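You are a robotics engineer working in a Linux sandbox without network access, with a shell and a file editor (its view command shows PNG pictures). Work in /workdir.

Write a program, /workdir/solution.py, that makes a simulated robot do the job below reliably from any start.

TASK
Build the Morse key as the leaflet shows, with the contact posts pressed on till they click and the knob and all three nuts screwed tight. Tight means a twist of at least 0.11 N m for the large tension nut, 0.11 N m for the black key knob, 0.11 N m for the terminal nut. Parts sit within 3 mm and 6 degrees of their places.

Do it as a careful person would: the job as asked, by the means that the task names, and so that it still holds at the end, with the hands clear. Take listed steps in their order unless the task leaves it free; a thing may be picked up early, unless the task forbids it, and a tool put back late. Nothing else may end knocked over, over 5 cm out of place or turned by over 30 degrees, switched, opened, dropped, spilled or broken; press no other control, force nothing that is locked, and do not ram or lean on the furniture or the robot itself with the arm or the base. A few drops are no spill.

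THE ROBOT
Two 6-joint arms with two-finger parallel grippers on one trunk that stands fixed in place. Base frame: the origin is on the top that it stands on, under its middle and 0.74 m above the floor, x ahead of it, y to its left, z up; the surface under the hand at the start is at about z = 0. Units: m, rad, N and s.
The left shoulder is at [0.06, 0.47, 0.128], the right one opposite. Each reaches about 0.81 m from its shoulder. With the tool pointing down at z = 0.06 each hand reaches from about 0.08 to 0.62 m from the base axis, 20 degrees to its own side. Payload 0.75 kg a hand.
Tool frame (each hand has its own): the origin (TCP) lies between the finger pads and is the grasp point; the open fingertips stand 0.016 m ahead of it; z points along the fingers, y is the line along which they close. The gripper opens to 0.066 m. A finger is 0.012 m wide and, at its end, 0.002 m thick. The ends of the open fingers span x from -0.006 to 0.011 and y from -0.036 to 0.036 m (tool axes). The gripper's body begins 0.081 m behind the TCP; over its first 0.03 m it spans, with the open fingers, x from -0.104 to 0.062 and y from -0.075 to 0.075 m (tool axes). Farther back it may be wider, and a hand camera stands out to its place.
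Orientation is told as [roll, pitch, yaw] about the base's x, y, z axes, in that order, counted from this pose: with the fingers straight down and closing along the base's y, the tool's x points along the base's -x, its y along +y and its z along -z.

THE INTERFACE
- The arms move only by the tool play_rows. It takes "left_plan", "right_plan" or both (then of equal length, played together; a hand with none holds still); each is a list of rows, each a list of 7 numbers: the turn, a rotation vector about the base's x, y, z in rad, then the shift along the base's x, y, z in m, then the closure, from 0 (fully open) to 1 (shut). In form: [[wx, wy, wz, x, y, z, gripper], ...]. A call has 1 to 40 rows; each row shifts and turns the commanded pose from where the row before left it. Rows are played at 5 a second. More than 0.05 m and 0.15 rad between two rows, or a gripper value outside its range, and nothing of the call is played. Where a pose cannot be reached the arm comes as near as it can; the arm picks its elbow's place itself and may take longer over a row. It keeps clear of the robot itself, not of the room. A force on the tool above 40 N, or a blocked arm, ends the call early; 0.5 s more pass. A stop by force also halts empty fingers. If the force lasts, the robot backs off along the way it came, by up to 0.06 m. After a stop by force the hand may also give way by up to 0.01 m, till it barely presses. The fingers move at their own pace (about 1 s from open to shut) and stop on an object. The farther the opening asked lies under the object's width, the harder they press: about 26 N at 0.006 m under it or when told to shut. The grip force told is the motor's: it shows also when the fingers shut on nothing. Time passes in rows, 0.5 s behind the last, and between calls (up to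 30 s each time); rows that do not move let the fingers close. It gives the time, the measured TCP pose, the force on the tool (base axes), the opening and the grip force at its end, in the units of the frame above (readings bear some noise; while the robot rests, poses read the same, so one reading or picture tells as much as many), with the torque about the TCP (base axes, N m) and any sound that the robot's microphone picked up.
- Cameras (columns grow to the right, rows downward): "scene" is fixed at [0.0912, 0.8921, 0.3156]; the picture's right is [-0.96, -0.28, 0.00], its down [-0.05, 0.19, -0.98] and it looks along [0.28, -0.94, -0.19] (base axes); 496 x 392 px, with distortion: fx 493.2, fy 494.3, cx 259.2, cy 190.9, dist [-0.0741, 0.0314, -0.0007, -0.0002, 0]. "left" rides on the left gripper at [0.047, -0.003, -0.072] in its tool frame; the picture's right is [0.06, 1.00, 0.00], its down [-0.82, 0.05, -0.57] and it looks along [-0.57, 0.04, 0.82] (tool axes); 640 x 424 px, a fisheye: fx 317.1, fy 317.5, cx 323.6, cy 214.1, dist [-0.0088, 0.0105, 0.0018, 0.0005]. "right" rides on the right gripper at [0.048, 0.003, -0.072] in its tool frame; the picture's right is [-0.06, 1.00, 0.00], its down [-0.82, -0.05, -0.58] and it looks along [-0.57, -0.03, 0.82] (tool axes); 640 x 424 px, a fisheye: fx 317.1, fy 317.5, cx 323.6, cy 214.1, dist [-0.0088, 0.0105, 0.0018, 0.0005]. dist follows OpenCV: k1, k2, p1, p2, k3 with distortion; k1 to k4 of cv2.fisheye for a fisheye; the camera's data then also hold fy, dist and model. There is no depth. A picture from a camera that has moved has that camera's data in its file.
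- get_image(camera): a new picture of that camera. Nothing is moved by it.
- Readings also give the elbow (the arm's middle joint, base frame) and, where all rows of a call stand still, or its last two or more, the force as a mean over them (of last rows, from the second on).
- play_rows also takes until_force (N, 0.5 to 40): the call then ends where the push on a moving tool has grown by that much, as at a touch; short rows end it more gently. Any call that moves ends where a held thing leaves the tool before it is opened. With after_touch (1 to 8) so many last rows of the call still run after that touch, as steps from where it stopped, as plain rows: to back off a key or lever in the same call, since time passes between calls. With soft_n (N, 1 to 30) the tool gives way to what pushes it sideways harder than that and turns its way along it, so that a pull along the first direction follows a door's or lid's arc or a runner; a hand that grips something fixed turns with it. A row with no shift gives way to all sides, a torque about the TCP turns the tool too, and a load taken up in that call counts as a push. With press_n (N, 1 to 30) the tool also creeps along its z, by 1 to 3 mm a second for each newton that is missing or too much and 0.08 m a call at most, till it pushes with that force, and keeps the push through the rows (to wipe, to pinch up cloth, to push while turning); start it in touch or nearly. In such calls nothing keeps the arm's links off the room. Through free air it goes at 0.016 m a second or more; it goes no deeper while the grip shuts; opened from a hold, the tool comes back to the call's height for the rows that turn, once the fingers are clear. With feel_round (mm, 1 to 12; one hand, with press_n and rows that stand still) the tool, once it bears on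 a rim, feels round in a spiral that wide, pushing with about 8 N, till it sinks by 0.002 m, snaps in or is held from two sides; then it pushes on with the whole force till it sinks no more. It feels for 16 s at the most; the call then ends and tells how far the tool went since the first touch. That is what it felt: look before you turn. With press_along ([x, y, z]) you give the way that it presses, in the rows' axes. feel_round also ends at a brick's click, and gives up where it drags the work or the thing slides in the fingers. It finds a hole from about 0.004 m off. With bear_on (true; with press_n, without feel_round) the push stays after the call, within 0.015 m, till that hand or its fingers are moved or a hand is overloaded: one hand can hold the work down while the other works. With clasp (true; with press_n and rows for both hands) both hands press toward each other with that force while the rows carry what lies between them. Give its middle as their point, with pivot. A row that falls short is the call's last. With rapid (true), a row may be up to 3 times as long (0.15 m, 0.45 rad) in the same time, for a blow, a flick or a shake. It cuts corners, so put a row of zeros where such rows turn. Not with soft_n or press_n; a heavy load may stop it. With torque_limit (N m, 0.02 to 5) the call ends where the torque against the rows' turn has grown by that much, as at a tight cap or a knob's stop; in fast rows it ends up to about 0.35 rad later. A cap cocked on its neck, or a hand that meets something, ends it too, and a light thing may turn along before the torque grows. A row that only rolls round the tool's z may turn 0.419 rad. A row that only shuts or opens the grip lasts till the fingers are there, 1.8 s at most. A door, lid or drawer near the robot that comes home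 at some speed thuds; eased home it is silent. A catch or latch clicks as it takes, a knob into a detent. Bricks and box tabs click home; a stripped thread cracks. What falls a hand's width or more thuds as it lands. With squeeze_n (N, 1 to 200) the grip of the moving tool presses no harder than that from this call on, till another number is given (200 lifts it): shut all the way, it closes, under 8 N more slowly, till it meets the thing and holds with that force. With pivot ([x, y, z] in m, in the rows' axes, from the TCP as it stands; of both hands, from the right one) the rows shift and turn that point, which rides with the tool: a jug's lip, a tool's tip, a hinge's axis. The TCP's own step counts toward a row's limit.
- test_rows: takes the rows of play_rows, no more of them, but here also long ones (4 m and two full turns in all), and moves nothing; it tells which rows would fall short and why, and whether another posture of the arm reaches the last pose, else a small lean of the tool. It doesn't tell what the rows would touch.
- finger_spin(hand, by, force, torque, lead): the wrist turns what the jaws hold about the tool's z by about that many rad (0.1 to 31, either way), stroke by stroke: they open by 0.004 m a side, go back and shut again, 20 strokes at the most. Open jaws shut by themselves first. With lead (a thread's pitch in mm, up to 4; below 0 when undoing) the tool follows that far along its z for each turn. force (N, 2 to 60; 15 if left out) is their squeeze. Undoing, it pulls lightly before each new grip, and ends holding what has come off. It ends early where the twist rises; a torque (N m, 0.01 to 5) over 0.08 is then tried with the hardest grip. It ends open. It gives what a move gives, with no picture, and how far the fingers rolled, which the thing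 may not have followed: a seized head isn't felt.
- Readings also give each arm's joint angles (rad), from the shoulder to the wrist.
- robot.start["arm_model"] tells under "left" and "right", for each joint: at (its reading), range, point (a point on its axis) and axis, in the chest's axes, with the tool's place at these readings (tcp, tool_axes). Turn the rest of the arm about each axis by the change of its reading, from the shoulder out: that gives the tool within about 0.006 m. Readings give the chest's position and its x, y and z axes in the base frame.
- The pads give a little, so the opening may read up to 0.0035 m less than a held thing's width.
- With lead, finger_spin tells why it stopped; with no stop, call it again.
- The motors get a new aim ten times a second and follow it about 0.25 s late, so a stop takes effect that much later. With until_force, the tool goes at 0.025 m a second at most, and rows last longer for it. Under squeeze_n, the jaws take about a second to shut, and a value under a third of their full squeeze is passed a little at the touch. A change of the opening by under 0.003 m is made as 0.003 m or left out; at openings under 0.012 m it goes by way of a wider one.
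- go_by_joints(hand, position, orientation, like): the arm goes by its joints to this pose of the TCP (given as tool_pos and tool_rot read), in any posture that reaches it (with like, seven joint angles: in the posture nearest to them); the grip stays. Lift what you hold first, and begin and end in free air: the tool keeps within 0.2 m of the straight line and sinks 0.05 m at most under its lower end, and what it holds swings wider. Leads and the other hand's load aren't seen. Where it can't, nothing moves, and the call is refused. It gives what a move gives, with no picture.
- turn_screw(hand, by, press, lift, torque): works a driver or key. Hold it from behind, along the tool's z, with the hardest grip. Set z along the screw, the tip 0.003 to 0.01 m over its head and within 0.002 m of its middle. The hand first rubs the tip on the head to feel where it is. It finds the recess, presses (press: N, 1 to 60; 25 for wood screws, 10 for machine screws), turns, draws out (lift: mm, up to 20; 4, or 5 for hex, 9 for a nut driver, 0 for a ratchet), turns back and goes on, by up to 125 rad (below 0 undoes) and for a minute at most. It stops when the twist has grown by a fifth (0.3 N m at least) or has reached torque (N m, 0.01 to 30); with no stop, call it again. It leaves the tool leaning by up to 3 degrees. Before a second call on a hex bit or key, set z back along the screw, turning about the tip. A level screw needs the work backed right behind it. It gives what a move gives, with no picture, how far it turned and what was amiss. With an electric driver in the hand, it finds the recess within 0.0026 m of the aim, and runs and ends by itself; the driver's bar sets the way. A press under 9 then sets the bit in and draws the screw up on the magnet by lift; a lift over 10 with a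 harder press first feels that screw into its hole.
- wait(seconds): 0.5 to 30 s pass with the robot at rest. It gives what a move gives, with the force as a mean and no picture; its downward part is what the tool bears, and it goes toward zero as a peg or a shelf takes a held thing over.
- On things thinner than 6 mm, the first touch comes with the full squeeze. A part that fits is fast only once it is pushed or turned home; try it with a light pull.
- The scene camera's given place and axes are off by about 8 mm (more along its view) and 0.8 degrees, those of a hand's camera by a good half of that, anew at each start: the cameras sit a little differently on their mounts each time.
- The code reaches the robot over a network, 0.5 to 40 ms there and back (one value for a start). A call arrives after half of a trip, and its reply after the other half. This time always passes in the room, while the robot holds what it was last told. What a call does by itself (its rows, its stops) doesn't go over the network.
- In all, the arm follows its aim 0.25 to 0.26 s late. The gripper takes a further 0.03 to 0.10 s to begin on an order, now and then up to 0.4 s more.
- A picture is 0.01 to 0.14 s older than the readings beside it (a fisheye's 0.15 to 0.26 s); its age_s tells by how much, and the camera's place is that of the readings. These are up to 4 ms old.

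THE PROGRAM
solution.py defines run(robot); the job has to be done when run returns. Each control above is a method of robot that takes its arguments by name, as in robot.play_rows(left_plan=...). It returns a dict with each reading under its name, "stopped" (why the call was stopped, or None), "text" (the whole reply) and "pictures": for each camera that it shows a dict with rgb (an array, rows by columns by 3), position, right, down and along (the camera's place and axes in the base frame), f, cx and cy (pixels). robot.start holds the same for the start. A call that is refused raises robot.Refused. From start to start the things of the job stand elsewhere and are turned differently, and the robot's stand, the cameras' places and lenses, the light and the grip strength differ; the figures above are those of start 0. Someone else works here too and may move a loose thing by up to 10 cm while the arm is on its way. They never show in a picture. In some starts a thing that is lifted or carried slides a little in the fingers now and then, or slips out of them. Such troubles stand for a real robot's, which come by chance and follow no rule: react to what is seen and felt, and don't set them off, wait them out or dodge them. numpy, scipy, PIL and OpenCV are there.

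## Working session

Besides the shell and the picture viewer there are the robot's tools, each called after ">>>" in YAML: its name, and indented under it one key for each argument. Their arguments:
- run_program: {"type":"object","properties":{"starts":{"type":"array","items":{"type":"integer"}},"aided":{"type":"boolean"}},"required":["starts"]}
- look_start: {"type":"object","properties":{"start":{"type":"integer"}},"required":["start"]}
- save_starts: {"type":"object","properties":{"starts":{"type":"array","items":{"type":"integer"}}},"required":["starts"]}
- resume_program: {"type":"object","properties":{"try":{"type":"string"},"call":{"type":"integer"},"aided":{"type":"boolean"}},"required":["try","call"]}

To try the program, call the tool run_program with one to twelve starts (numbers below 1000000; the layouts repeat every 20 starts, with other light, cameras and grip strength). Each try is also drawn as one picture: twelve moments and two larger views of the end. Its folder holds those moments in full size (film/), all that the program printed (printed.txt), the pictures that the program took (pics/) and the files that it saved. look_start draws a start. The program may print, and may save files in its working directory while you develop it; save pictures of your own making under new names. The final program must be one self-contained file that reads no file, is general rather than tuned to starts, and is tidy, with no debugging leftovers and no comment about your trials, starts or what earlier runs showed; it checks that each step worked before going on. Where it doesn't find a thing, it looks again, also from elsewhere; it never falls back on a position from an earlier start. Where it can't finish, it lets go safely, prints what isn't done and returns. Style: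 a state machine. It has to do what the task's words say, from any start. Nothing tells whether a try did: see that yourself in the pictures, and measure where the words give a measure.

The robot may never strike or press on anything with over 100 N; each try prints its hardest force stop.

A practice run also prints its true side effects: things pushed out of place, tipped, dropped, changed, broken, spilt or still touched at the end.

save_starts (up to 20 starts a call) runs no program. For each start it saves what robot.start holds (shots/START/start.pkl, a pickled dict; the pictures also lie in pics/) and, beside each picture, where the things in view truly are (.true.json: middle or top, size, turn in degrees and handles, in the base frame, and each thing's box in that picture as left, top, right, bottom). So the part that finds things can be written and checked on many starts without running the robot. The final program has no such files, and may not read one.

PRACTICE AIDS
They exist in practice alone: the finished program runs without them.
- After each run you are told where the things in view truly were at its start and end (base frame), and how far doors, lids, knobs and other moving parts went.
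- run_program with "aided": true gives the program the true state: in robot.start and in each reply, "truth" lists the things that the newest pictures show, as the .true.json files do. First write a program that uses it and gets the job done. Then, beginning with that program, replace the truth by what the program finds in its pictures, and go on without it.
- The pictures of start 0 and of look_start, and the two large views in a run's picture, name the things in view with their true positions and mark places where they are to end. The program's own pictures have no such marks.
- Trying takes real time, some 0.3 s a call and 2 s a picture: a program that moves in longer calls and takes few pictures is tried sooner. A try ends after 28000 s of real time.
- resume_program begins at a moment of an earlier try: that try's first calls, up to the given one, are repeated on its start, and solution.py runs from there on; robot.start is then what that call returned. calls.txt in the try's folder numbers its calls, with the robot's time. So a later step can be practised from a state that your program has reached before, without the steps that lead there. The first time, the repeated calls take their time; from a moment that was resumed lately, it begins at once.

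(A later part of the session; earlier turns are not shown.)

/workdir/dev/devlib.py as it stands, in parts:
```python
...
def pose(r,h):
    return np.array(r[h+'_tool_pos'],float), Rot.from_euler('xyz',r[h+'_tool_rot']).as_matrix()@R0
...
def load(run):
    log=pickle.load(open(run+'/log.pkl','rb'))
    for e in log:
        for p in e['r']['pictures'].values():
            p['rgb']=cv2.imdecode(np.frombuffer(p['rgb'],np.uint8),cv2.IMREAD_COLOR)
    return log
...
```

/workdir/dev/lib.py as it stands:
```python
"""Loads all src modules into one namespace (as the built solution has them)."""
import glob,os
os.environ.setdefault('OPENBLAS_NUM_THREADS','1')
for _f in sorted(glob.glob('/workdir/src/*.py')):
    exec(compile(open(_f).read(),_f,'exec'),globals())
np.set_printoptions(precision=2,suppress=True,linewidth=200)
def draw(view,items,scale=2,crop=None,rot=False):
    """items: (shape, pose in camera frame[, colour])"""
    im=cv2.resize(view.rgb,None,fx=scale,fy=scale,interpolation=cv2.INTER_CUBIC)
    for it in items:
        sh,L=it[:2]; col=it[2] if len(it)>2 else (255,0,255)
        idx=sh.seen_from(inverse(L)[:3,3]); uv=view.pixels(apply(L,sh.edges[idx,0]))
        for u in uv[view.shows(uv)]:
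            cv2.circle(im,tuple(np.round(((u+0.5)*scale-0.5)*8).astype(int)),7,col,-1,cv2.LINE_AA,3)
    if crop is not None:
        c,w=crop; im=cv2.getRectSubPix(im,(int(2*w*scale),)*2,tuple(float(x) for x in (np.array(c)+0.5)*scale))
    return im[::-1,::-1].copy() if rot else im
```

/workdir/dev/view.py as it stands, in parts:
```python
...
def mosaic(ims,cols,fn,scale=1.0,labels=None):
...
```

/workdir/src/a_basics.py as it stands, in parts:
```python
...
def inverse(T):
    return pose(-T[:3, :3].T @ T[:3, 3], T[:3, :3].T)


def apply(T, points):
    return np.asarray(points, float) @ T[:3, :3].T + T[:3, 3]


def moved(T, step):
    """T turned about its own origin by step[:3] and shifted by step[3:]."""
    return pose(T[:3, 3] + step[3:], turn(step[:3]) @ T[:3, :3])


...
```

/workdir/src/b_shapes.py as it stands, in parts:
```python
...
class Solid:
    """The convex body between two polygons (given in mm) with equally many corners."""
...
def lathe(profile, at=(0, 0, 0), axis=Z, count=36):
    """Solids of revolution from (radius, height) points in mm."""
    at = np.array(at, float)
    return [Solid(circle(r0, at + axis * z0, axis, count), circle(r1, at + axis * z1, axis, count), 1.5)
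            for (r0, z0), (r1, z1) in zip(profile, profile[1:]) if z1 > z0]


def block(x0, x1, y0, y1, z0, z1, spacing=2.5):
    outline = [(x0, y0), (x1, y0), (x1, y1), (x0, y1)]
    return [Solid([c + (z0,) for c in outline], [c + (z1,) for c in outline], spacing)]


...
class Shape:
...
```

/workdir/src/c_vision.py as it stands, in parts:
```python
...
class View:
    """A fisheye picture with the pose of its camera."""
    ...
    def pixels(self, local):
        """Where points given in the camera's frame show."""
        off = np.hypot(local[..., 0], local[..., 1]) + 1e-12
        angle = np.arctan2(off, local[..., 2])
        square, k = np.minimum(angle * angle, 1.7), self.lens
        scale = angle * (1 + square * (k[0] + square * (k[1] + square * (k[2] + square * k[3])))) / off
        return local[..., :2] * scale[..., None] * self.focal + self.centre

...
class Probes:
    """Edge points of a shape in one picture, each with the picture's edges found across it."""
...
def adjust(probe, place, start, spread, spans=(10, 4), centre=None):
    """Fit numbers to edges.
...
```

```bash
cd /workdir; cat >> src/b_shapes.py <<'EOF'
def finger(side):
    """A finger in the tool's frame, with its gripping edge at y = 0."""
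    def level(near, far, inner, outer, z):
        return [(near, side * inner, z), (far, side * inner, z), (far, side * outer, z), (near, side * outer, z)]
    blade = Solid(level(8.32, -1.81, 0, 1.15, 16), level(23.35, -27.31, 6.97, 30.63, -56), 1.5)
    root = Solid(level(17, -27, 7, 32, -54), level(26, -27, 7, 36, -76))
    return Shape([blade, root] + lathe([(11.5, 6), (11.5, 28)], (16.5, 0, -49), Y * side, 24))


FINGERS = {side: finger(side) for side in (-1, 1)}
EOF
cat > dev/cal.py <<'EOF'
from lib import *
from devlib import load
import pickle
NOM=pickle.load(open('/workdir/tmp/mount.pkl','rb'))
def toolpose(r,h): return pose(r[h+'_tool_pos'],Rotation.from_euler('xyz',r[h+'_tool_rot']).as_matrix()@TOOL_DOWN)
def fit_mount(h,V):
    def chosen(sh):
        e=sh.edges; return (np.arange(len(e))<len(sh.solids[0].edges))&(e[:,0,2]>-0.045)&((e[:,0,0]<0)|(e[:,0,2]>-0.026))
    place=lambda x:[inverse(moved(NOM[h],x))@pose(Y*side*gap/2) for v,gap in V for side in(-1,1)]
    probe=lambda poses,span:[Probes(v,FINGERS[side],poses[2*k+j],span,darker_inside,chosen=chosen(FINGERS[side])) for k,(v,gap) in enumerate(V) for j,side in enumerate((-1,1))]
    x,cov,s=adjust(probe,place,np.zeros(6),np.array([.5*DEG]*3+[5*MM]*3),(45,20,8,3))
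    return moved(NOM[h],x),np.concatenate(s).mean()
def mask_fingers(v,mount,gap):
    for side in(-1,1):
        L=inverse(mount)@pose(Y*side*gap/2)
        for s in FINGERS[side].solids:
            cv2.fillConvexPoly(v.free,cv2.convexHull(np.round(v.pixels(apply(L,s.edges[:,0]))).astype(np.int32)),0)
    v.free=cv2.erode(v.free,np.ones((5,5),np.uint8))
def shots(run):
    log=load(run); last=log[0]['r']; out=[]
    base=[t for t in last['truth'] if t['name']=='morse key base'][0]['centre']
    for i,e in enumerate(log):
        if 'clock' in e['r']: last=e['r']
        for h,p in e['r']['pictures'].items():
            if h!='scene': out.append(dict(run=run,i=i,h=h,view=View(p),gap=last[h+'_finger_gap'],q=np.array(last[h+'_joint angles']),tool=toolpose(last,h),tag=e['tag'],truth=e['r'].get('truth'),kit=np.array([base[0],base[1],0]),force=last[h+'_ft_force'],torque=last[h+'_torque']))
    for h in('left','right'):
        S=[s for s in out if s['h']==h]
        m,sup=fit_mount(h,[(s['view'],s['gap']) for s in S[:3]+S[-3:]])
        for s in S: s['mount']=m; mask_fingers(s['view'],m,s['gap']); s['told_tool']=s['view'].told@inverse(NOM[h])
    return out,log[0]['r']
EOF
cat > tmp/g.py <<'EOF'
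import sys; sys.path.insert(0,'/workdir/dev')
from cal import *; from view import *
import time
BOARD=Shape(block(-140,140,-300,300,0,10,6)); BASE=Shape(block(-78,78,-52,52,10,26,3))
res=[];ims=[]
for run in ['runs/004_start1','runs/004_start12','runs/004_start16','runs/004_start8']+[f'runs/005_start{s}' for s in(3,2,12,18,4,8)]:
    S,st=shots(run); t0=time.time()
    for s in S:
        v=s['view']; K=pose(s['kit'])
        place=lambda x:[inverse(moved(s['told_tool'],x)@s['mount'])@K]*2
        probe=lambda P,span:[Probes(v,BOARD,P[0],span,greener_outside,[(BASE,P[0])]),Probes(v,BASE,P[1],span,darker_inside)]
        x,cov,sup=adjust(probe,place,np.zeros(6),np.array([3*DEG]*3+[8*MM]*3),(60,25,10,4))
        s.update(x=x,cov=cov,sup=sup)
        if run=='runs/004_start1' and s['i'] in(10,14,26,22): ims.append(draw(v,[(BOARD,place(x)[0]),(BASE,place(x)[0])],1.5))
        if run in('runs/004_start1','runs/005_start18') and s['i']%2==0: print(s['i'],s['h'],s['told_tool'][:3,3]*1000,x*np.r_[[1/DEG]*3,[1000]*3],np.sqrt(np.diag(cov))*np.r_[[1/DEG]*3,[1000]*3],[(len(a),round(a.mean(),2) if len(a) else 0) for a in sup])
        res.append({k:a for k,a in s.items() if k!='view'})
    print(run,(time.time()-t0)/len(S))
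pickle.dump(res,open('tmp/reg.pkl','wb')); mosaic(ims,2,'tmp/m0.png')
EOF
python3 tmp/g.py | sed 's/np.float64//g; s/  */ /g' | cut -c1-170
```

```text
0 right [ 324.99 -264.48 282.89] [-0.04 -0.61 2.27 5.08 -1.97 -2.59] [0.12 0.25 0.08 1.4 0.68 0.52] [(140, (0.63)), (167, (0.77))]
0 left [351.83 47.55 224.27] [-2.6 0.72 -1.02 -2.14 -1.08 1.15] [0.09 0.21 0.08 0.92 0.47 0.27] [(127, (0.73)), (124, (0.79))]
4 right [351.91 -67.38 138.39] [-0.58 -1.7 2.18 -0.9 1.97 -1.99] [0.07 0.2 0.1 0.52 0.19 0.27] [(74, (0.64)), (108, (0.84))]
6 right [368.88 -67.88 105.47] [-0.61 -1.8 2.21 -0.41 1.88 -1.06] [0.09 0.18 0.14 0.38 0.19 0.24] [(40, (0.81)), (96, (0.84))]
8 right [371.45 -72.39 82.63] [-0.84 -1.92 2.63 -2.01 2.55 -1.1 ] [0.11 0.17 0.13 0.38 0.16 0.18] [(50, (0.84)), (84, (0.83))]
10 right [318.94 -99.17 107.65] [-0.31 -1.81 1.93 -0.8 1.41 -2.77] [0.22 0.16 0.1 0.36 0.35 0.22] [(52, (0.58)), (146, (0.82))]
12 right [341.33 -71.96 104.92] [-0.42 -1.61 1.78 -0.44 1.43 -1.48] [0.08 0.11 0.06 0.3 0.15 0.15] [(111, (0.74)), (128, (0.81))]
14 right [320.5 -89.76 89.2 ] [-0.33 -1.28 2.15 0.17 -0.52 -1.47] [0.06 0.1 0.07 0.28 0.12 0.13] [(119, (0.65)), (140, (0.55))]
16 right [318.86 -70.47 100.38] [-0.67 -2.09 2.2 -0.2 0.15 -2.45] [0.06 0.09 0.12 0.25 0.25 0.12] [(104, (0.49)), (115, (0.74))]
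18 right [320.25 -72.62 113.39] [-0.36 -2.11 2.4 -1.87 1.42 -2.42] [0.12 0.17 0.11 0.6 0.23 0.26] [(54, (0.59)), (117, (0.82))]
20 right [337.54 -68.79 100.56] [-0.76 -1.62 2.25 -0.2 1.82 -2.01] [0.07 0.1 0.06 0.29 0.13 0.15] [(117, (0.8)), (127, (0.8))]
22 right [323.55 -90.75 87.2 ] [-0.71 -1.23 2.48 0.4 2.18 -1.94] [0.06 0.1 0.09 0.24 0.19 0.13] [(105, (0.56)), (92, (0.79))]
24 right [345.55 -91.02 103.44] [-0.87 -1.31 2.17 0.45 2.08 -1.7 ] [0.07 0.1 0.08 0.26 0.17 0.15] [(106, (0.62)), (107, (0.79))]
26 right [343. -70.1 108.7] [-1.16 -1.08 2.46 -1.53 4.02 -0.64] [0.06 0.09 0.07 0.33 0.16 0.18] [(113, (0.79)), (110, (0.72))]
28 right [320.7 -70.53 86.82] [-1.49 -1.62 2.55 -3.84 3.21 -1.33] [0.05 0.11 0.1 0.54 0.12 0.14] [(95, (0.64)), (113, (0.82))]
30 right [347.26 -68.7 152.29] [-0.65 -1.83 2.08 -0.41 2.02 -1.83] [0.07 0.2 0.11 0.58 0.2 0.29] [(80, (0.62)), (110, (0.84))]
runs/004_start1 0.00922088623046875
runs/004_start12 0.008179759979248047
runs/004_start16 0.007573759555816651
runs/004_start8 0.008263301849365235
runs/005_start3 0.00759832967411388
runs/005_start2 0.007161882790652188
runs/005_start12 0.007135597142306241
0 right [ 313.87 -386.82 348.47] [ 0.43 -1.41 1.59 2.55 -2.99 -3.32] [0.15 0.26 0.09 1.82 0.95 0.8 ] [(152, (0.78)), (184, (0.74))]
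0 left [395.6 470.07 204.42] [ 3.11 2.64 2.15 1.1 2.01 -1.95] [1.14 1.02 0.76 6.1 7.62 7.34] [(31, (0.86)), (0, 0)]
126 left [378.94 120.81 65.54] [ 5.09 -3.27 2.9 -1.46 3.17 0.14] [1.15 2.05 0.98 6.27 3.76 5.49] [(40, (0.6)), (0, 0)]
130 left [362.75 126.72 78.41] [ 2.66 -0.79 1.32 4.05 4.86 -0.38] [0.45 0.98 0.5 3.69 1.14 1.09] [(43, (0.77)), (15, (0.81))]
134 left [360.05 132.15 78.8 ] [ 2.28 1.43 -0.52 1.54 2.51 -4.91] [0.25 0.19 0.36 1.62 0.66 0.84] [(98, (0.77)), (34, (0.48))]
138 left [328.75 100.69 66.19] [ 4.84 -2.88 2.9 -0.83 1.94 0.33] [0.85 1.55 1. 4.1 2.85 1.9 ] [(52, (0.57)), (8, (0.52))]
142 left [314.61 107.09 77.01] [ 3.83 -1.98 3.42 -1.58 -1.96 1.69] [0.32 0.71 0.45 4.35 0.94 0.47] [(59, (0.61)), (16, (0.81))]
146 left [313.48 114.39 75.93] [ 2.87 1.18 0.06 -0.74 2.49 -4. ] [0.1 0.19 0.19 1.03 0.43 0.34] [(137, (0.66)), (86, (0.52))]
150 left [456.03 36.48 89.81] [ 3.89 0.97 2.59 -12.99 7.08 2.13] [0.97 0.64 0.37 1.28 3.29 1.29] [(70, (0.81)), (15, (0.0))]
154 left [448.08 32.37 91.05] [ 4.24 -5.2 4.74 -9.41 5.68 3.2 ] [1.82 0.79 0.83 3.81 7.23 5.65] [(44, (0.61)), (0, 0)]
158 left [448.23 34.06 63.63] [ 2.44 0.73 0.83 2.58 4.8 -6.24] [2.14 0.95 1.01 2.94 7.09 5.36] [(38, (0.8)), (16, (0.8))]
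162 left [166.03 107.75 76.18] [ 3.11 -2.31 0.62 8.85 11.04 -0.47] [0.25 0.37 0.12 0.31 1.26 2.2 ] [(129, (0.69)), (0, 0)]
166 left [153.28 108.67 73.32] [ 1.61 -2.34 1.35 12.06 6.76 -2.34] [0.09 0.1 0.11 0.26 0.32 0.47] [(141, (0.52)), (139, (0.56))]
170 left [156.05 116.15 73.94] [ 2.77 0.18 -0.38 3.37 0.18 -10. ] [0.1 0.14 0.06 0.3 1.31 0.81] [(181, (0.56)), (145, (0.59))]
runs/005_start18 0.007175180045041171
runs/005_start4 0.006899248469959606
runs/005_start8 0.007064152847636829
```

```bash
cd /workdir; ls -la . src dev tmp runs; wc -l src/*.py dev/*.py
```

```text
.:
total 44
drwxr-xr-x  9 agent agent 4096 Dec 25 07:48 .
drwxr-xr-x 22 root  root  4096 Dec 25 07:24 ..
drwxr-xr-x  3 agent agent 4096 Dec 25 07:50 dev
drwxr-xr-x  2 agent agent 4096 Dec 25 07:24 pics
drwxr-xr-x 14 agent agent 4096 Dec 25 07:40 runs
drwxr-xr-x 22 agent agent 4096 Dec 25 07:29 shots
-rw-r--r--  1 agent agent 1526 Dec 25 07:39 solution.py
drwxr-xr-x  2 agent agent 4096 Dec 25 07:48 src
drwxr-xr-x  3 agent agent 4096 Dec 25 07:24 start0
drwxr-xr-x  2 agent agent 4096 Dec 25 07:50 tmp

dev:
total 28
drwxr-xr-x 3 agent agent 4096 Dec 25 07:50 .
drwxr-xr-x 9 agent agent 4096 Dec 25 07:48 ..
drwxr-xr-x 2 agent agent 4096 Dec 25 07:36 __pycache__
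-rw-r--r-- 1 agent agent 1932 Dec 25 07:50 cal.py
-rw-r--r-- 1 agent agent 2749 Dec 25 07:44 devlib.py
-rw-r--r-- 1 agent agent  989 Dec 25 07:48 lib.py
-rw-r--r-- 1 agent agent  617 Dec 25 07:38 view.py

runs:
total 56
drwxr-xr-x 14 agent agent 4096 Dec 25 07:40 .
drwxr-xr-x  9 agent agent 4096 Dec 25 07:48 ..
drwxr-xr-x  3 agent agent 4096 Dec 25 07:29 002_start1
drwxr-xr-x  4 agent agent 4096 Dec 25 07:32 003_start1
drwxr-xr-x  4 agent agent 4096 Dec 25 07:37 004_start1
drwxr-xr-x  4 agent agent 4096 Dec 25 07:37 004_start12
drwxr-xr-x  4 agent agent 4096 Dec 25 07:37 004_start16
drwxr-xr-x  4 agent agent 4096 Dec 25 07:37 004_start8
drwxr-xr-x  4 agent agent 4096 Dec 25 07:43 005_start12
drwxr-xr-x  4 agent agent 4096 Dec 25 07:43 005_start18
drwxr-xr-x  4 agent agent 4096 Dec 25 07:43 005_start2
drwxr-xr-x  4 agent agent 4096 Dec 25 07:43 005_start3
drwxr-xr-x  4 agent agent 4096 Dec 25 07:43 005_start4
drwxr-xr-x  4 agent agent 4096 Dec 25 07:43 005_start8

src:
total 28
drwxr-xr-x 2 agent agent 4096 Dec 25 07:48 .
drwxr-xr-x 9 agent agent 4096 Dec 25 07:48 ..
-rw-r--r-- 1 agent agent 2165 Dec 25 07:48 a_basics.py
-rw-r--r-- 1 agent agent 5177 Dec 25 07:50 b_shapes.py
-rw-r--r-- 1 agent agent 7999 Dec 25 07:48 c_vision.py

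tmp:
total 69216
drwxr-xr-x 2 agent agent     4096 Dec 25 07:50 .
drwxr-xr-x 9 agent agent     4096 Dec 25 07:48 ..
-rw-r--r-- 1 agent agent      878 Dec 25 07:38 a.py
-rw-r--r-- 1 agent agent     1162 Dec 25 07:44 b.py
-rw-r--r-- 1 agent agent      919 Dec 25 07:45 c.py
-rw-r--r-- 1 agent agent 50107541 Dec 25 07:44 crops.pkl
-rw-r--r-- 1 agent agent      756 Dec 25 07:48 d.py
-rw-r--r-- 1 agent agent     1838 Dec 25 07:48 e.py
-rw-r--r-- 1 agent agent     3211 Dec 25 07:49 f.py
-rw-r--r-- 1 agent agent     1176 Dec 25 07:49 f0.py
-rw-r--r-- 1 agent agent     1301 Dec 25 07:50 g.py
-rw-r--r-- 1 agent agent  2347474 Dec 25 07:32 leaf0.png
-rw-r--r-- 1 agent agent  2485290 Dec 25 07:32 leaf1.png
-rw-r--r-- 1 agent agent  2387145 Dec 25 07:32 leaf2.png
-rw-r--r-- 1 agent agent  1623006 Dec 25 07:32 leaf3.png
-rw-r--r-- 1 agent agent  2817417 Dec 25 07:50 m0.png
-rw-r--r-- 1 agent agent  1864206 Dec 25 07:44 m1.png
-rw-r--r-- 1 agent agent      457 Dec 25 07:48 mount.pkl
-rw-r--r-- 1 agent agent  1669213 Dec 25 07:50 reg.pkl
-rw-r--r-- 1 agent agent  2815486 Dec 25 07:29 scenes0.png
-rw-r--r-- 1 agent agent  2694095 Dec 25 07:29 scenes1.png
   91 src/a_basics.py
  103 src/b_shapes.py
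  157 src/c_vision.py
   30 dev/cal.py
   58 dev/devlib.py
   17 dev/lib.py
   10 dev/view.py
  466 total
```

```bash
cd /workdir; cat src/a_basics.py src/b_shapes.py src/c_vision.py
```

```text
import math

import cv2
import numpy as np
from scipy import ndimage
from scipy.optimize import linear_sum_assignment
from scipy.spatial.transform import Rotation

# --------------------------------------------------------------------------
# Poses (4 x 4 matrices, metres and radians)
# --------------------------------------------------------------------------

MM = 0.001
DEG = math.pi / 180
X, Y, Z = np.eye(3)
TOOL_DOWN = np.diag([-1.0, 1.0, -1.0])


def norm(v):
    return float(np.linalg.norm(v))


def unit(v):
    v = np.asarray(v, float)
    return v / (np.linalg.norm(v, axis=-1, keepdims=True) + 1e-12)


def skew(v):
    return np.array([[0, -v[2], v[1]], [v[2], 0, -v[0]], [-v[1], v[0], 0]])


def turn(w):
    """Rotation matrix of a rotation vector."""
    return cv2.Rodrigues(np.asarray(w, float))[0]


def turn_vector(R):
    return Rotation.from_matrix(R).as_rotvec()


def angle_between(a, b):
    return math.acos(max(-1.0, min(1.0, float(unit(a) @ unit(b)))))


def turn_onto(a, b):
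    """The least rotation that takes direction a onto direction b."""
    axis = np.cross(a, b)
    if norm(axis) < 1e-9:
        axis = np.cross(a, X if abs(a[0]) < 0.9 else Y)
    return turn(unit(axis) * angle_between(a, b))


def pose(p=(0, 0, 0), R=None):
    T = np.eye(4)
    T[:3, 3] = p
    if R is not None:
        T[:3, :3] = R
    return T


def inverse(T):
    return pose(-T[:3, :3].T @ T[:3, 3], T[:3, :3].T)


def apply(T, points):
    return np.asarray(points, float) @ T[:3, :3].T + T[:3, 3]


def moved(T, step):
    """T turned about its own origin by step[:3] and shifted by step[3:]."""
    return pose(T[:3, 3] + step[3:], turn(step[:3]) @ T[:3, :3])


def shifted(T, shift):
    return pose(T[:3, 3] + shift, T[:3, :3])


def step_between(A, B):
    """The step for which moved(A, step) is B."""
    return np.r_[turn_vector(B[:3, :3] @ A[:3, :3].T), B[:3, 3] - A[:3, 3]]


def heading(angle):
    return np.array([math.cos(angle), math.sin(angle), 0.0])


def tool_axes(yaw=0.0, lean=0.0):
    """Fingers down, closing line level; a lean above 0 lowers the camera's side."""
    return turn(Z * yaw) @ turn(-Y * lean) @ TOOL_DOWN


# --------------------------------------------------------------------------
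# Shapes: unions of convex solids, with points along their edges
# --------------------------------------------------------------------------

HULL_PLANES = 14


class Solid:
    """The convex body between two polygons (given in mm) with equally many corners."""

    def __init__(self, low, high, spacing=2.5):
        low, high = np.array(low, float) * MM, np.array(high, float) * MM
        self.corners = np.vstack([low, high])
        middle = self.corners.mean(0)
        low_next, high_next = np.roll(low, -1, 0), np.roll(high, -1, 0)
        spots = np.vstack([(low + high + low_next + high_next) / 4, low.mean(0), high.mean(0)])
        normals = unit(np.vstack([np.cross(high_next - low, high - low_next),
                                  np.cross(low - spots[-2], low_next - spots[-2]).sum(0),
                                  np.cross(high - spots[-1], high_next - spots[-1]).sum(0)]))
        normals *= np.sign(((spots - middle) * normals).sum(1))[:, None]
        n = len(low)
        sides = np.arange(n)
        start, end = np.vstack([low, high, low]), np.vstack([low_next, high_next, high])
        counts = np.maximum(1, np.round(np.linalg.norm(end - start, axis=1) / MM / spacing + 0.013)).astype(int)
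        edge = np.repeat(np.arange(3 * n), counts)
        share = np.concatenate([(np.arange(c) + 0.5) / c for c in counts])
        first = np.r_[sides, sides, sides]
        second = np.r_[np.full(n, n), np.full(n, n + 1), np.roll(sides, 1)]
        self.edges = np.stack([start[edge] + share[:, None] * (end - start)[edge], unit(end - start)[edge],
                               normals[first[edge]], normals[second[edge]]], 1)
        self.crease = (self.edges[:, 2] * self.edges[:, 3]).sum(1) < 0.9
        faces = np.r_[np.linspace(0, n, HULL_PLANES - 2, endpoint=False).astype(int), n, n + 1]
        inset = (0.35 * MM + 0.036 * norm(low[0] - spots[-2]) * (faces < n) * (n > 12))
        self.planes = np.c_[normals[faces], (normals * spots).sum(1)[faces] - inset]


def circle(radius, centre, axis=Z, count=36):
    across = turn_onto(Z, axis)
    angles = np.arange(count) * 2 * math.pi / count
    return centre + 1.002 * radius * (np.outer(np.cos(angles), across[:, 0]) + np.outer(np.sin(angles), across[:, 1]))


def lathe(profile, at=(0, 0, 0), axis=Z, count=36):
    """Solids of revolution from (radius, height) points in mm."""
    at = np.array(at, float)
    return [Solid(circle(r0, at + axis * z0, axis, count), circle(r1, at + axis * z1, axis, count), 1.5)
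            for (r0, z0), (r1, z1) in zip(profile, profile[1:]) if z1 > z0]


def block(x0, x1, y0, y1, z0, z1, spacing=2.5):
    outline = [(x0, y0), (x1, y0), (x1, y1), (x0, y1)]
    return [Solid([c + (z0,) for c in outline], [c + (z1,) for c in outline], spacing)]


def rim(radius, at, normal=Z):
    """The edge points of a hole's mouth in a face."""
    points = circle(radius, np.array(at, float), normal, 14) * MM
    along = unit(np.roll(points, -1, 0) - np.roll(points, 1, 0))
    normals = np.tile(normal, (len(points), 1))
    return np.stack([points, along, normals, normals], 1)


class Shape:
    def __init__(self, solids, rims=()):
        self.solids = solids
        self.edges = np.concatenate([s.edges for s in solids] + list(rims))
        self.crease = np.concatenate([s.crease for s in solids] + [np.ones(len(r), bool) for r in rims])
        self.hole = np.arange(len(self.edges)) >= sum(len(s.edges) for s in solids)
        self.planes = np.array([s.planes for s in solids])
        self.corners = np.vstack([s.corners for s in solids])

    def hides(self, points, eye):
        """Which points the shape hides from the eye (all in the shape's own frame)."""
        normals = self.planes[..., :3]
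        room = self.planes[..., 3:] - normals @ points.T
        rate = normals @ (eye - points).T
        reach = room / np.where(np.abs(rate) < 1e-12, 1e-12, rate)
        enters = np.where(rate < 0, reach, 0.0).max(1).clip(0)
        leaves = np.where(rate >= 0, reach, 1.0).min(1).clip(None, 1)
        return (leaves > enters).any(0)

    def seen_from(self, eye, outline_only=False):
        """Indices of the edge points that show."""
        sight = eye - self.edges[:, 0]
        first = (sight * self.edges[:, 2]).sum(1) > 0
        second = (sight * self.edges[:, 3]).sum(1) > 0
        shown = first != second
        if not outline_only:
            shown |= first & second & self.crease
        index = np.flatnonzero(shown)
        return index[~self.hides(self.edges[index, 0], eye)]


def finger(side):
    """A finger in the tool's frame, with its gripping edge at y = 0."""
    def level(near, far, inner, outer, z):
        return [(near, side * inner, z), (far, side * inner, z), (far, side * outer, z), (near, side * outer, z)]
    blade = Solid(level(8.32, -1.81, 0, 1.15, 16), level(23.35, -27.31, 6.97, 30.63, -56), 1.5)
    root = Solid(level(17, -27, 7, 32, -54), level(26, -27, 7, 36, -76))
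    return Shape([blade, root] + lathe([(11.5, 6), (11.5, 28)], (16.5, 0, -49), Y * side, 24))


FINGERS = {side: finger(side) for side in (-1, 1)}
# --------------------------------------------------------------------------
# Pictures, and fitting shapes to the edges in them
# --------------------------------------------------------------------------

OPPONENT = np.array([[0.3, 0.5, 0.2], [0.9, -0.9, 0.0], [0.3, 0.3, -0.6]], np.float32)
PEAKS = 4


class View:
    """A fisheye picture with the pose of its camera."""

    def __init__(self, picture):
        self.rgb = picture["rgb"]
        self.focal = np.array([picture["f"], picture.get("fy", picture["f"])])
        self.centre = np.array([picture["cx"], picture["cy"]])
        self.lens = np.array(picture["dist"][:4])
        axes = np.array([picture["right"], picture["down"], picture["along"]]).T
        self.told = pose(picture["position"], Rotation.from_matrix(axes).as_matrix())
        self.camera = self.told
        rows, columns = np.indices(self.rgb.shape[:2])
        self.free = (np.hypot(columns - self.centre[0], rows - self.centre[1]) < 1.05 * self.focal[0]).astype(np.uint8)

    def pixels(self, local):
        """Where points given in the camera's frame show."""
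        off = np.hypot(local[..., 0], local[..., 1]) + 1e-12
        angle = np.arctan2(off, local[..., 2])
        square, k = np.minimum(angle * angle, 1.7), self.lens
        scale = angle * (1 + square * (k[0] + square * (k[1] + square * (k[2] + square * k[3])))) / off
        return local[..., :2] * scale[..., None] * self.focal + self.centre

    def project(self, points):
        return self.pixels((np.asarray(points, float) - self.camera[:3, 3]) @ self.camera[:3, :3])

    def rays(self, pixels):
        flat = (np.asarray(pixels, float) - self.centre) / self.focal
        radius = np.linalg.norm(flat, axis=-1, keepdims=True) + 1e-12
        angle, k = radius, self.lens
        for _ in range(5):
            square = angle * angle
            angle = radius / (1 + square * (k[0] + square * (k[1] + square * (k[2] + square * k[3]))))
        return np.concatenate([flat / radius * np.sin(angle), np.cos(angle)], -1) @ self.camera[:3, :3].T

    def on_level(self, pixels, height):
        rays = self.rays(pixels)
        return self.camera[:3, 3] + rays * ((height - self.camera[2, 3]) / np.minimum(rays[..., 2:], -1e-3))

    def sample(self, image, pixels):
        grid = np.clip(np.atleast_2d(pixels), -9, 9999).astype(np.float32)
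        found = cv2.remap(image, grid.reshape(len(grid), -1, 2), None, cv2.INTER_LINEAR)
        return found.reshape(np.shape(pixels)[:-1] + image.shape[2:])

    def shows(self, pixels):
        return self.sample(self.free, pixels) > 0 if len(pixels) else np.zeros(0, bool)


def any_contrast(slope, level):
    return np.linalg.norm(slope @ OPPONENT.T, axis=-1) / (1.0 + 0.02 * level.mean(-1))


def darker_inside(slope, level):
    return slope.mean(-1) / (2.0 + 0.06 * level.mean(-1))


def greener_outside(slope, level):
    red, green = level[..., 0] + 4, level[..., 1] + 4
    return (slope[..., 1] / green - slope[..., 0] / red) / 0.02


class Probes:
    """Edge points of a shape in one picture, each with the picture's edges found across it."""

    def __init__(self, view, shape, local, span, contrast=any_contrast, screens=(), chosen=None):
        self.view = view
        eye = inverse(local)[:3, 3]
        index = shape.seen_from(eye, contrast is not any_contrast)
        if chosen is not None:
            index = index[chosen[index]]
        index = index[view.shows(view.pixels(apply(local, shape.edges[index, 0])))]
        for screen, screen_local in screens:
            back = inverse(screen_local)
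            index = index[~screen.hides(apply(back @ local, shape.edges[index, 0]), back[:3, 3])]
        edges = shape.edges[index]
        self.index, self.points = index, edges[:, 0]
        self.pixels = view.pixels(apply(local, self.points))
        along = unit(view.pixels(apply(local, self.points + 1e-4 * edges[:, 1])) - self.pixels)
        outward = view.pixels(apply(local, self.points + 1e-4 * (edges[:, 2] + edges[:, 3]))) - self.pixels
        self.across = along[:, ::-1] * (1, -1)
        self.across *= np.where((self.across * outward).sum(1) < 0, -1, 1)[:, None]
        self.offsets = np.zeros((len(index), PEAKS))
        self.strengths = np.zeros((len(index), PEAKS))
        if len(index):
            self._search(along, span, contrast)

    def _search(self, along, span, contrast):
        stride = max(1.0, span / 14)
        steps = np.arange(-math.ceil(span / stride) - 2, math.ceil(span / stride) + 3) * stride
        line = self.pixels[:, None] + steps[None, :, None] * self.across[:, None]
        image = self.view.rgb.astype(np.float32)
        values = sum(self.view.sample(image, line + side * along[:, None]) for side in (-1.2, 0, 1.2)) / 3
        slope = (values[:, 2:] - values[:, :-2]) / 2
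        level = (values[:, 2:] + values[:, 1:-1] + values[:, :-2]) / 3
        free = self.view.shows(line)
        strength = contrast(slope, level)
        before, here, after = strength[:, :-2], strength[:, 1:-1], strength[:, 2:]
        peak = (here > before) & (here >= after) & (here > 0) & free[:, :-4] & free[:, 4:]
        size = np.linalg.norm(slope @ OPPONENT.T, axis=-1) if contrast is not greener_outside else strength
        bend = np.minimum(size[:, :-2] - 2 * size[:, 1:-1] + size[:, 2:], -1e-6)
        places = steps[2:-2] + stride * np.clip((size[:, :-2] - size[:, 2:]) / (2 * bend), -0.9, 0.9)
        here = np.where(peak, here, 0.0)
        best = np.argsort(-here, axis=1)[:, :PEAKS]
        self.offsets = np.take_along_axis(places, best, 1)
        strongest = np.take_along_axis(here, best, 1)
        self.strengths = strongest ** 2 / (strongest ** 2 + 1.0 + (0.25 * strongest[:, :1]) ** 2)

    def shift(self, local):
        """How far across its edge each point lies from where it was probed."""
        return ((self.view.pixels(apply(local, self.points)) - self.pixels) * self.across).sum(1)

    def match(self, shift, blur):
        """Each point's distance to the picture's edge, and how much it counts."""
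        misses = self.offsets - shift[:, None]
        votes = self.strengths * np.exp(-0.5 * (misses / blur) ** 2)
        total = votes.sum(1)
        return (votes * misses).sum(1) / (total + 1e-9), total / (total + 0.15)

    def support(self, shift, blur=0.9):
        return (self.strengths * np.exp(-0.5 * ((self.offsets - shift[:, None]) / blur) ** 2)).max(1)


def adjust(probe, place, start, spread, spans=(10, 4), centre=None):
    """Fit numbers to edges.

    place(numbers) gives shapes' poses in their cameras' frames, probe(poses, span) their Probes;
    spread tells how far each number is expected to lie from centre.
    Returns the numbers, their covariance and the support of each edge point.
    """
    numbers = np.array(start, float)
    centre = numbers.copy() if centre is None else centre
    prior = np.diag(1 / np.square(spread)) if np.ndim(spread) == 1 else np.linalg.inv(spread)
    for span in spans:
        poses = place(numbers)
        probes = probe(poses, span)
        nudged = [place(numbers + 1e-5 * e) for e in np.eye(len(numbers))]
        slopes = np.vstack([np.stack([p.shift(n[i]) for n in nudged], 1) for i, p in enumerate(probes)]) / 1e-5
        cuts = np.cumsum([len(p.points) for p in probes])[:-1]
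        step = np.zeros(len(numbers))
        for blur in np.repeat(np.geomspace(0.45 * span, max(0.7, 0.12 * span), 4), 2):
            found = [p.match(s, blur) for p, s in zip(probes, np.split(slopes @ step, cuts))]
            misses, weights = (np.concatenate(x) for x in zip(*found))
            weighted = slopes.T * (weights / (1.0 + blur * blur))
            information = weighted @ slopes + prior
            step += np.linalg.solve(information, weighted @ misses + prior @ (centre - numbers - step))
        support = [p.support(s) for p, s in zip(probes, np.split(slopes @ step, cuts))]
        numbers = numbers + step
    return numbers, np.linalg.inv(information), support
```

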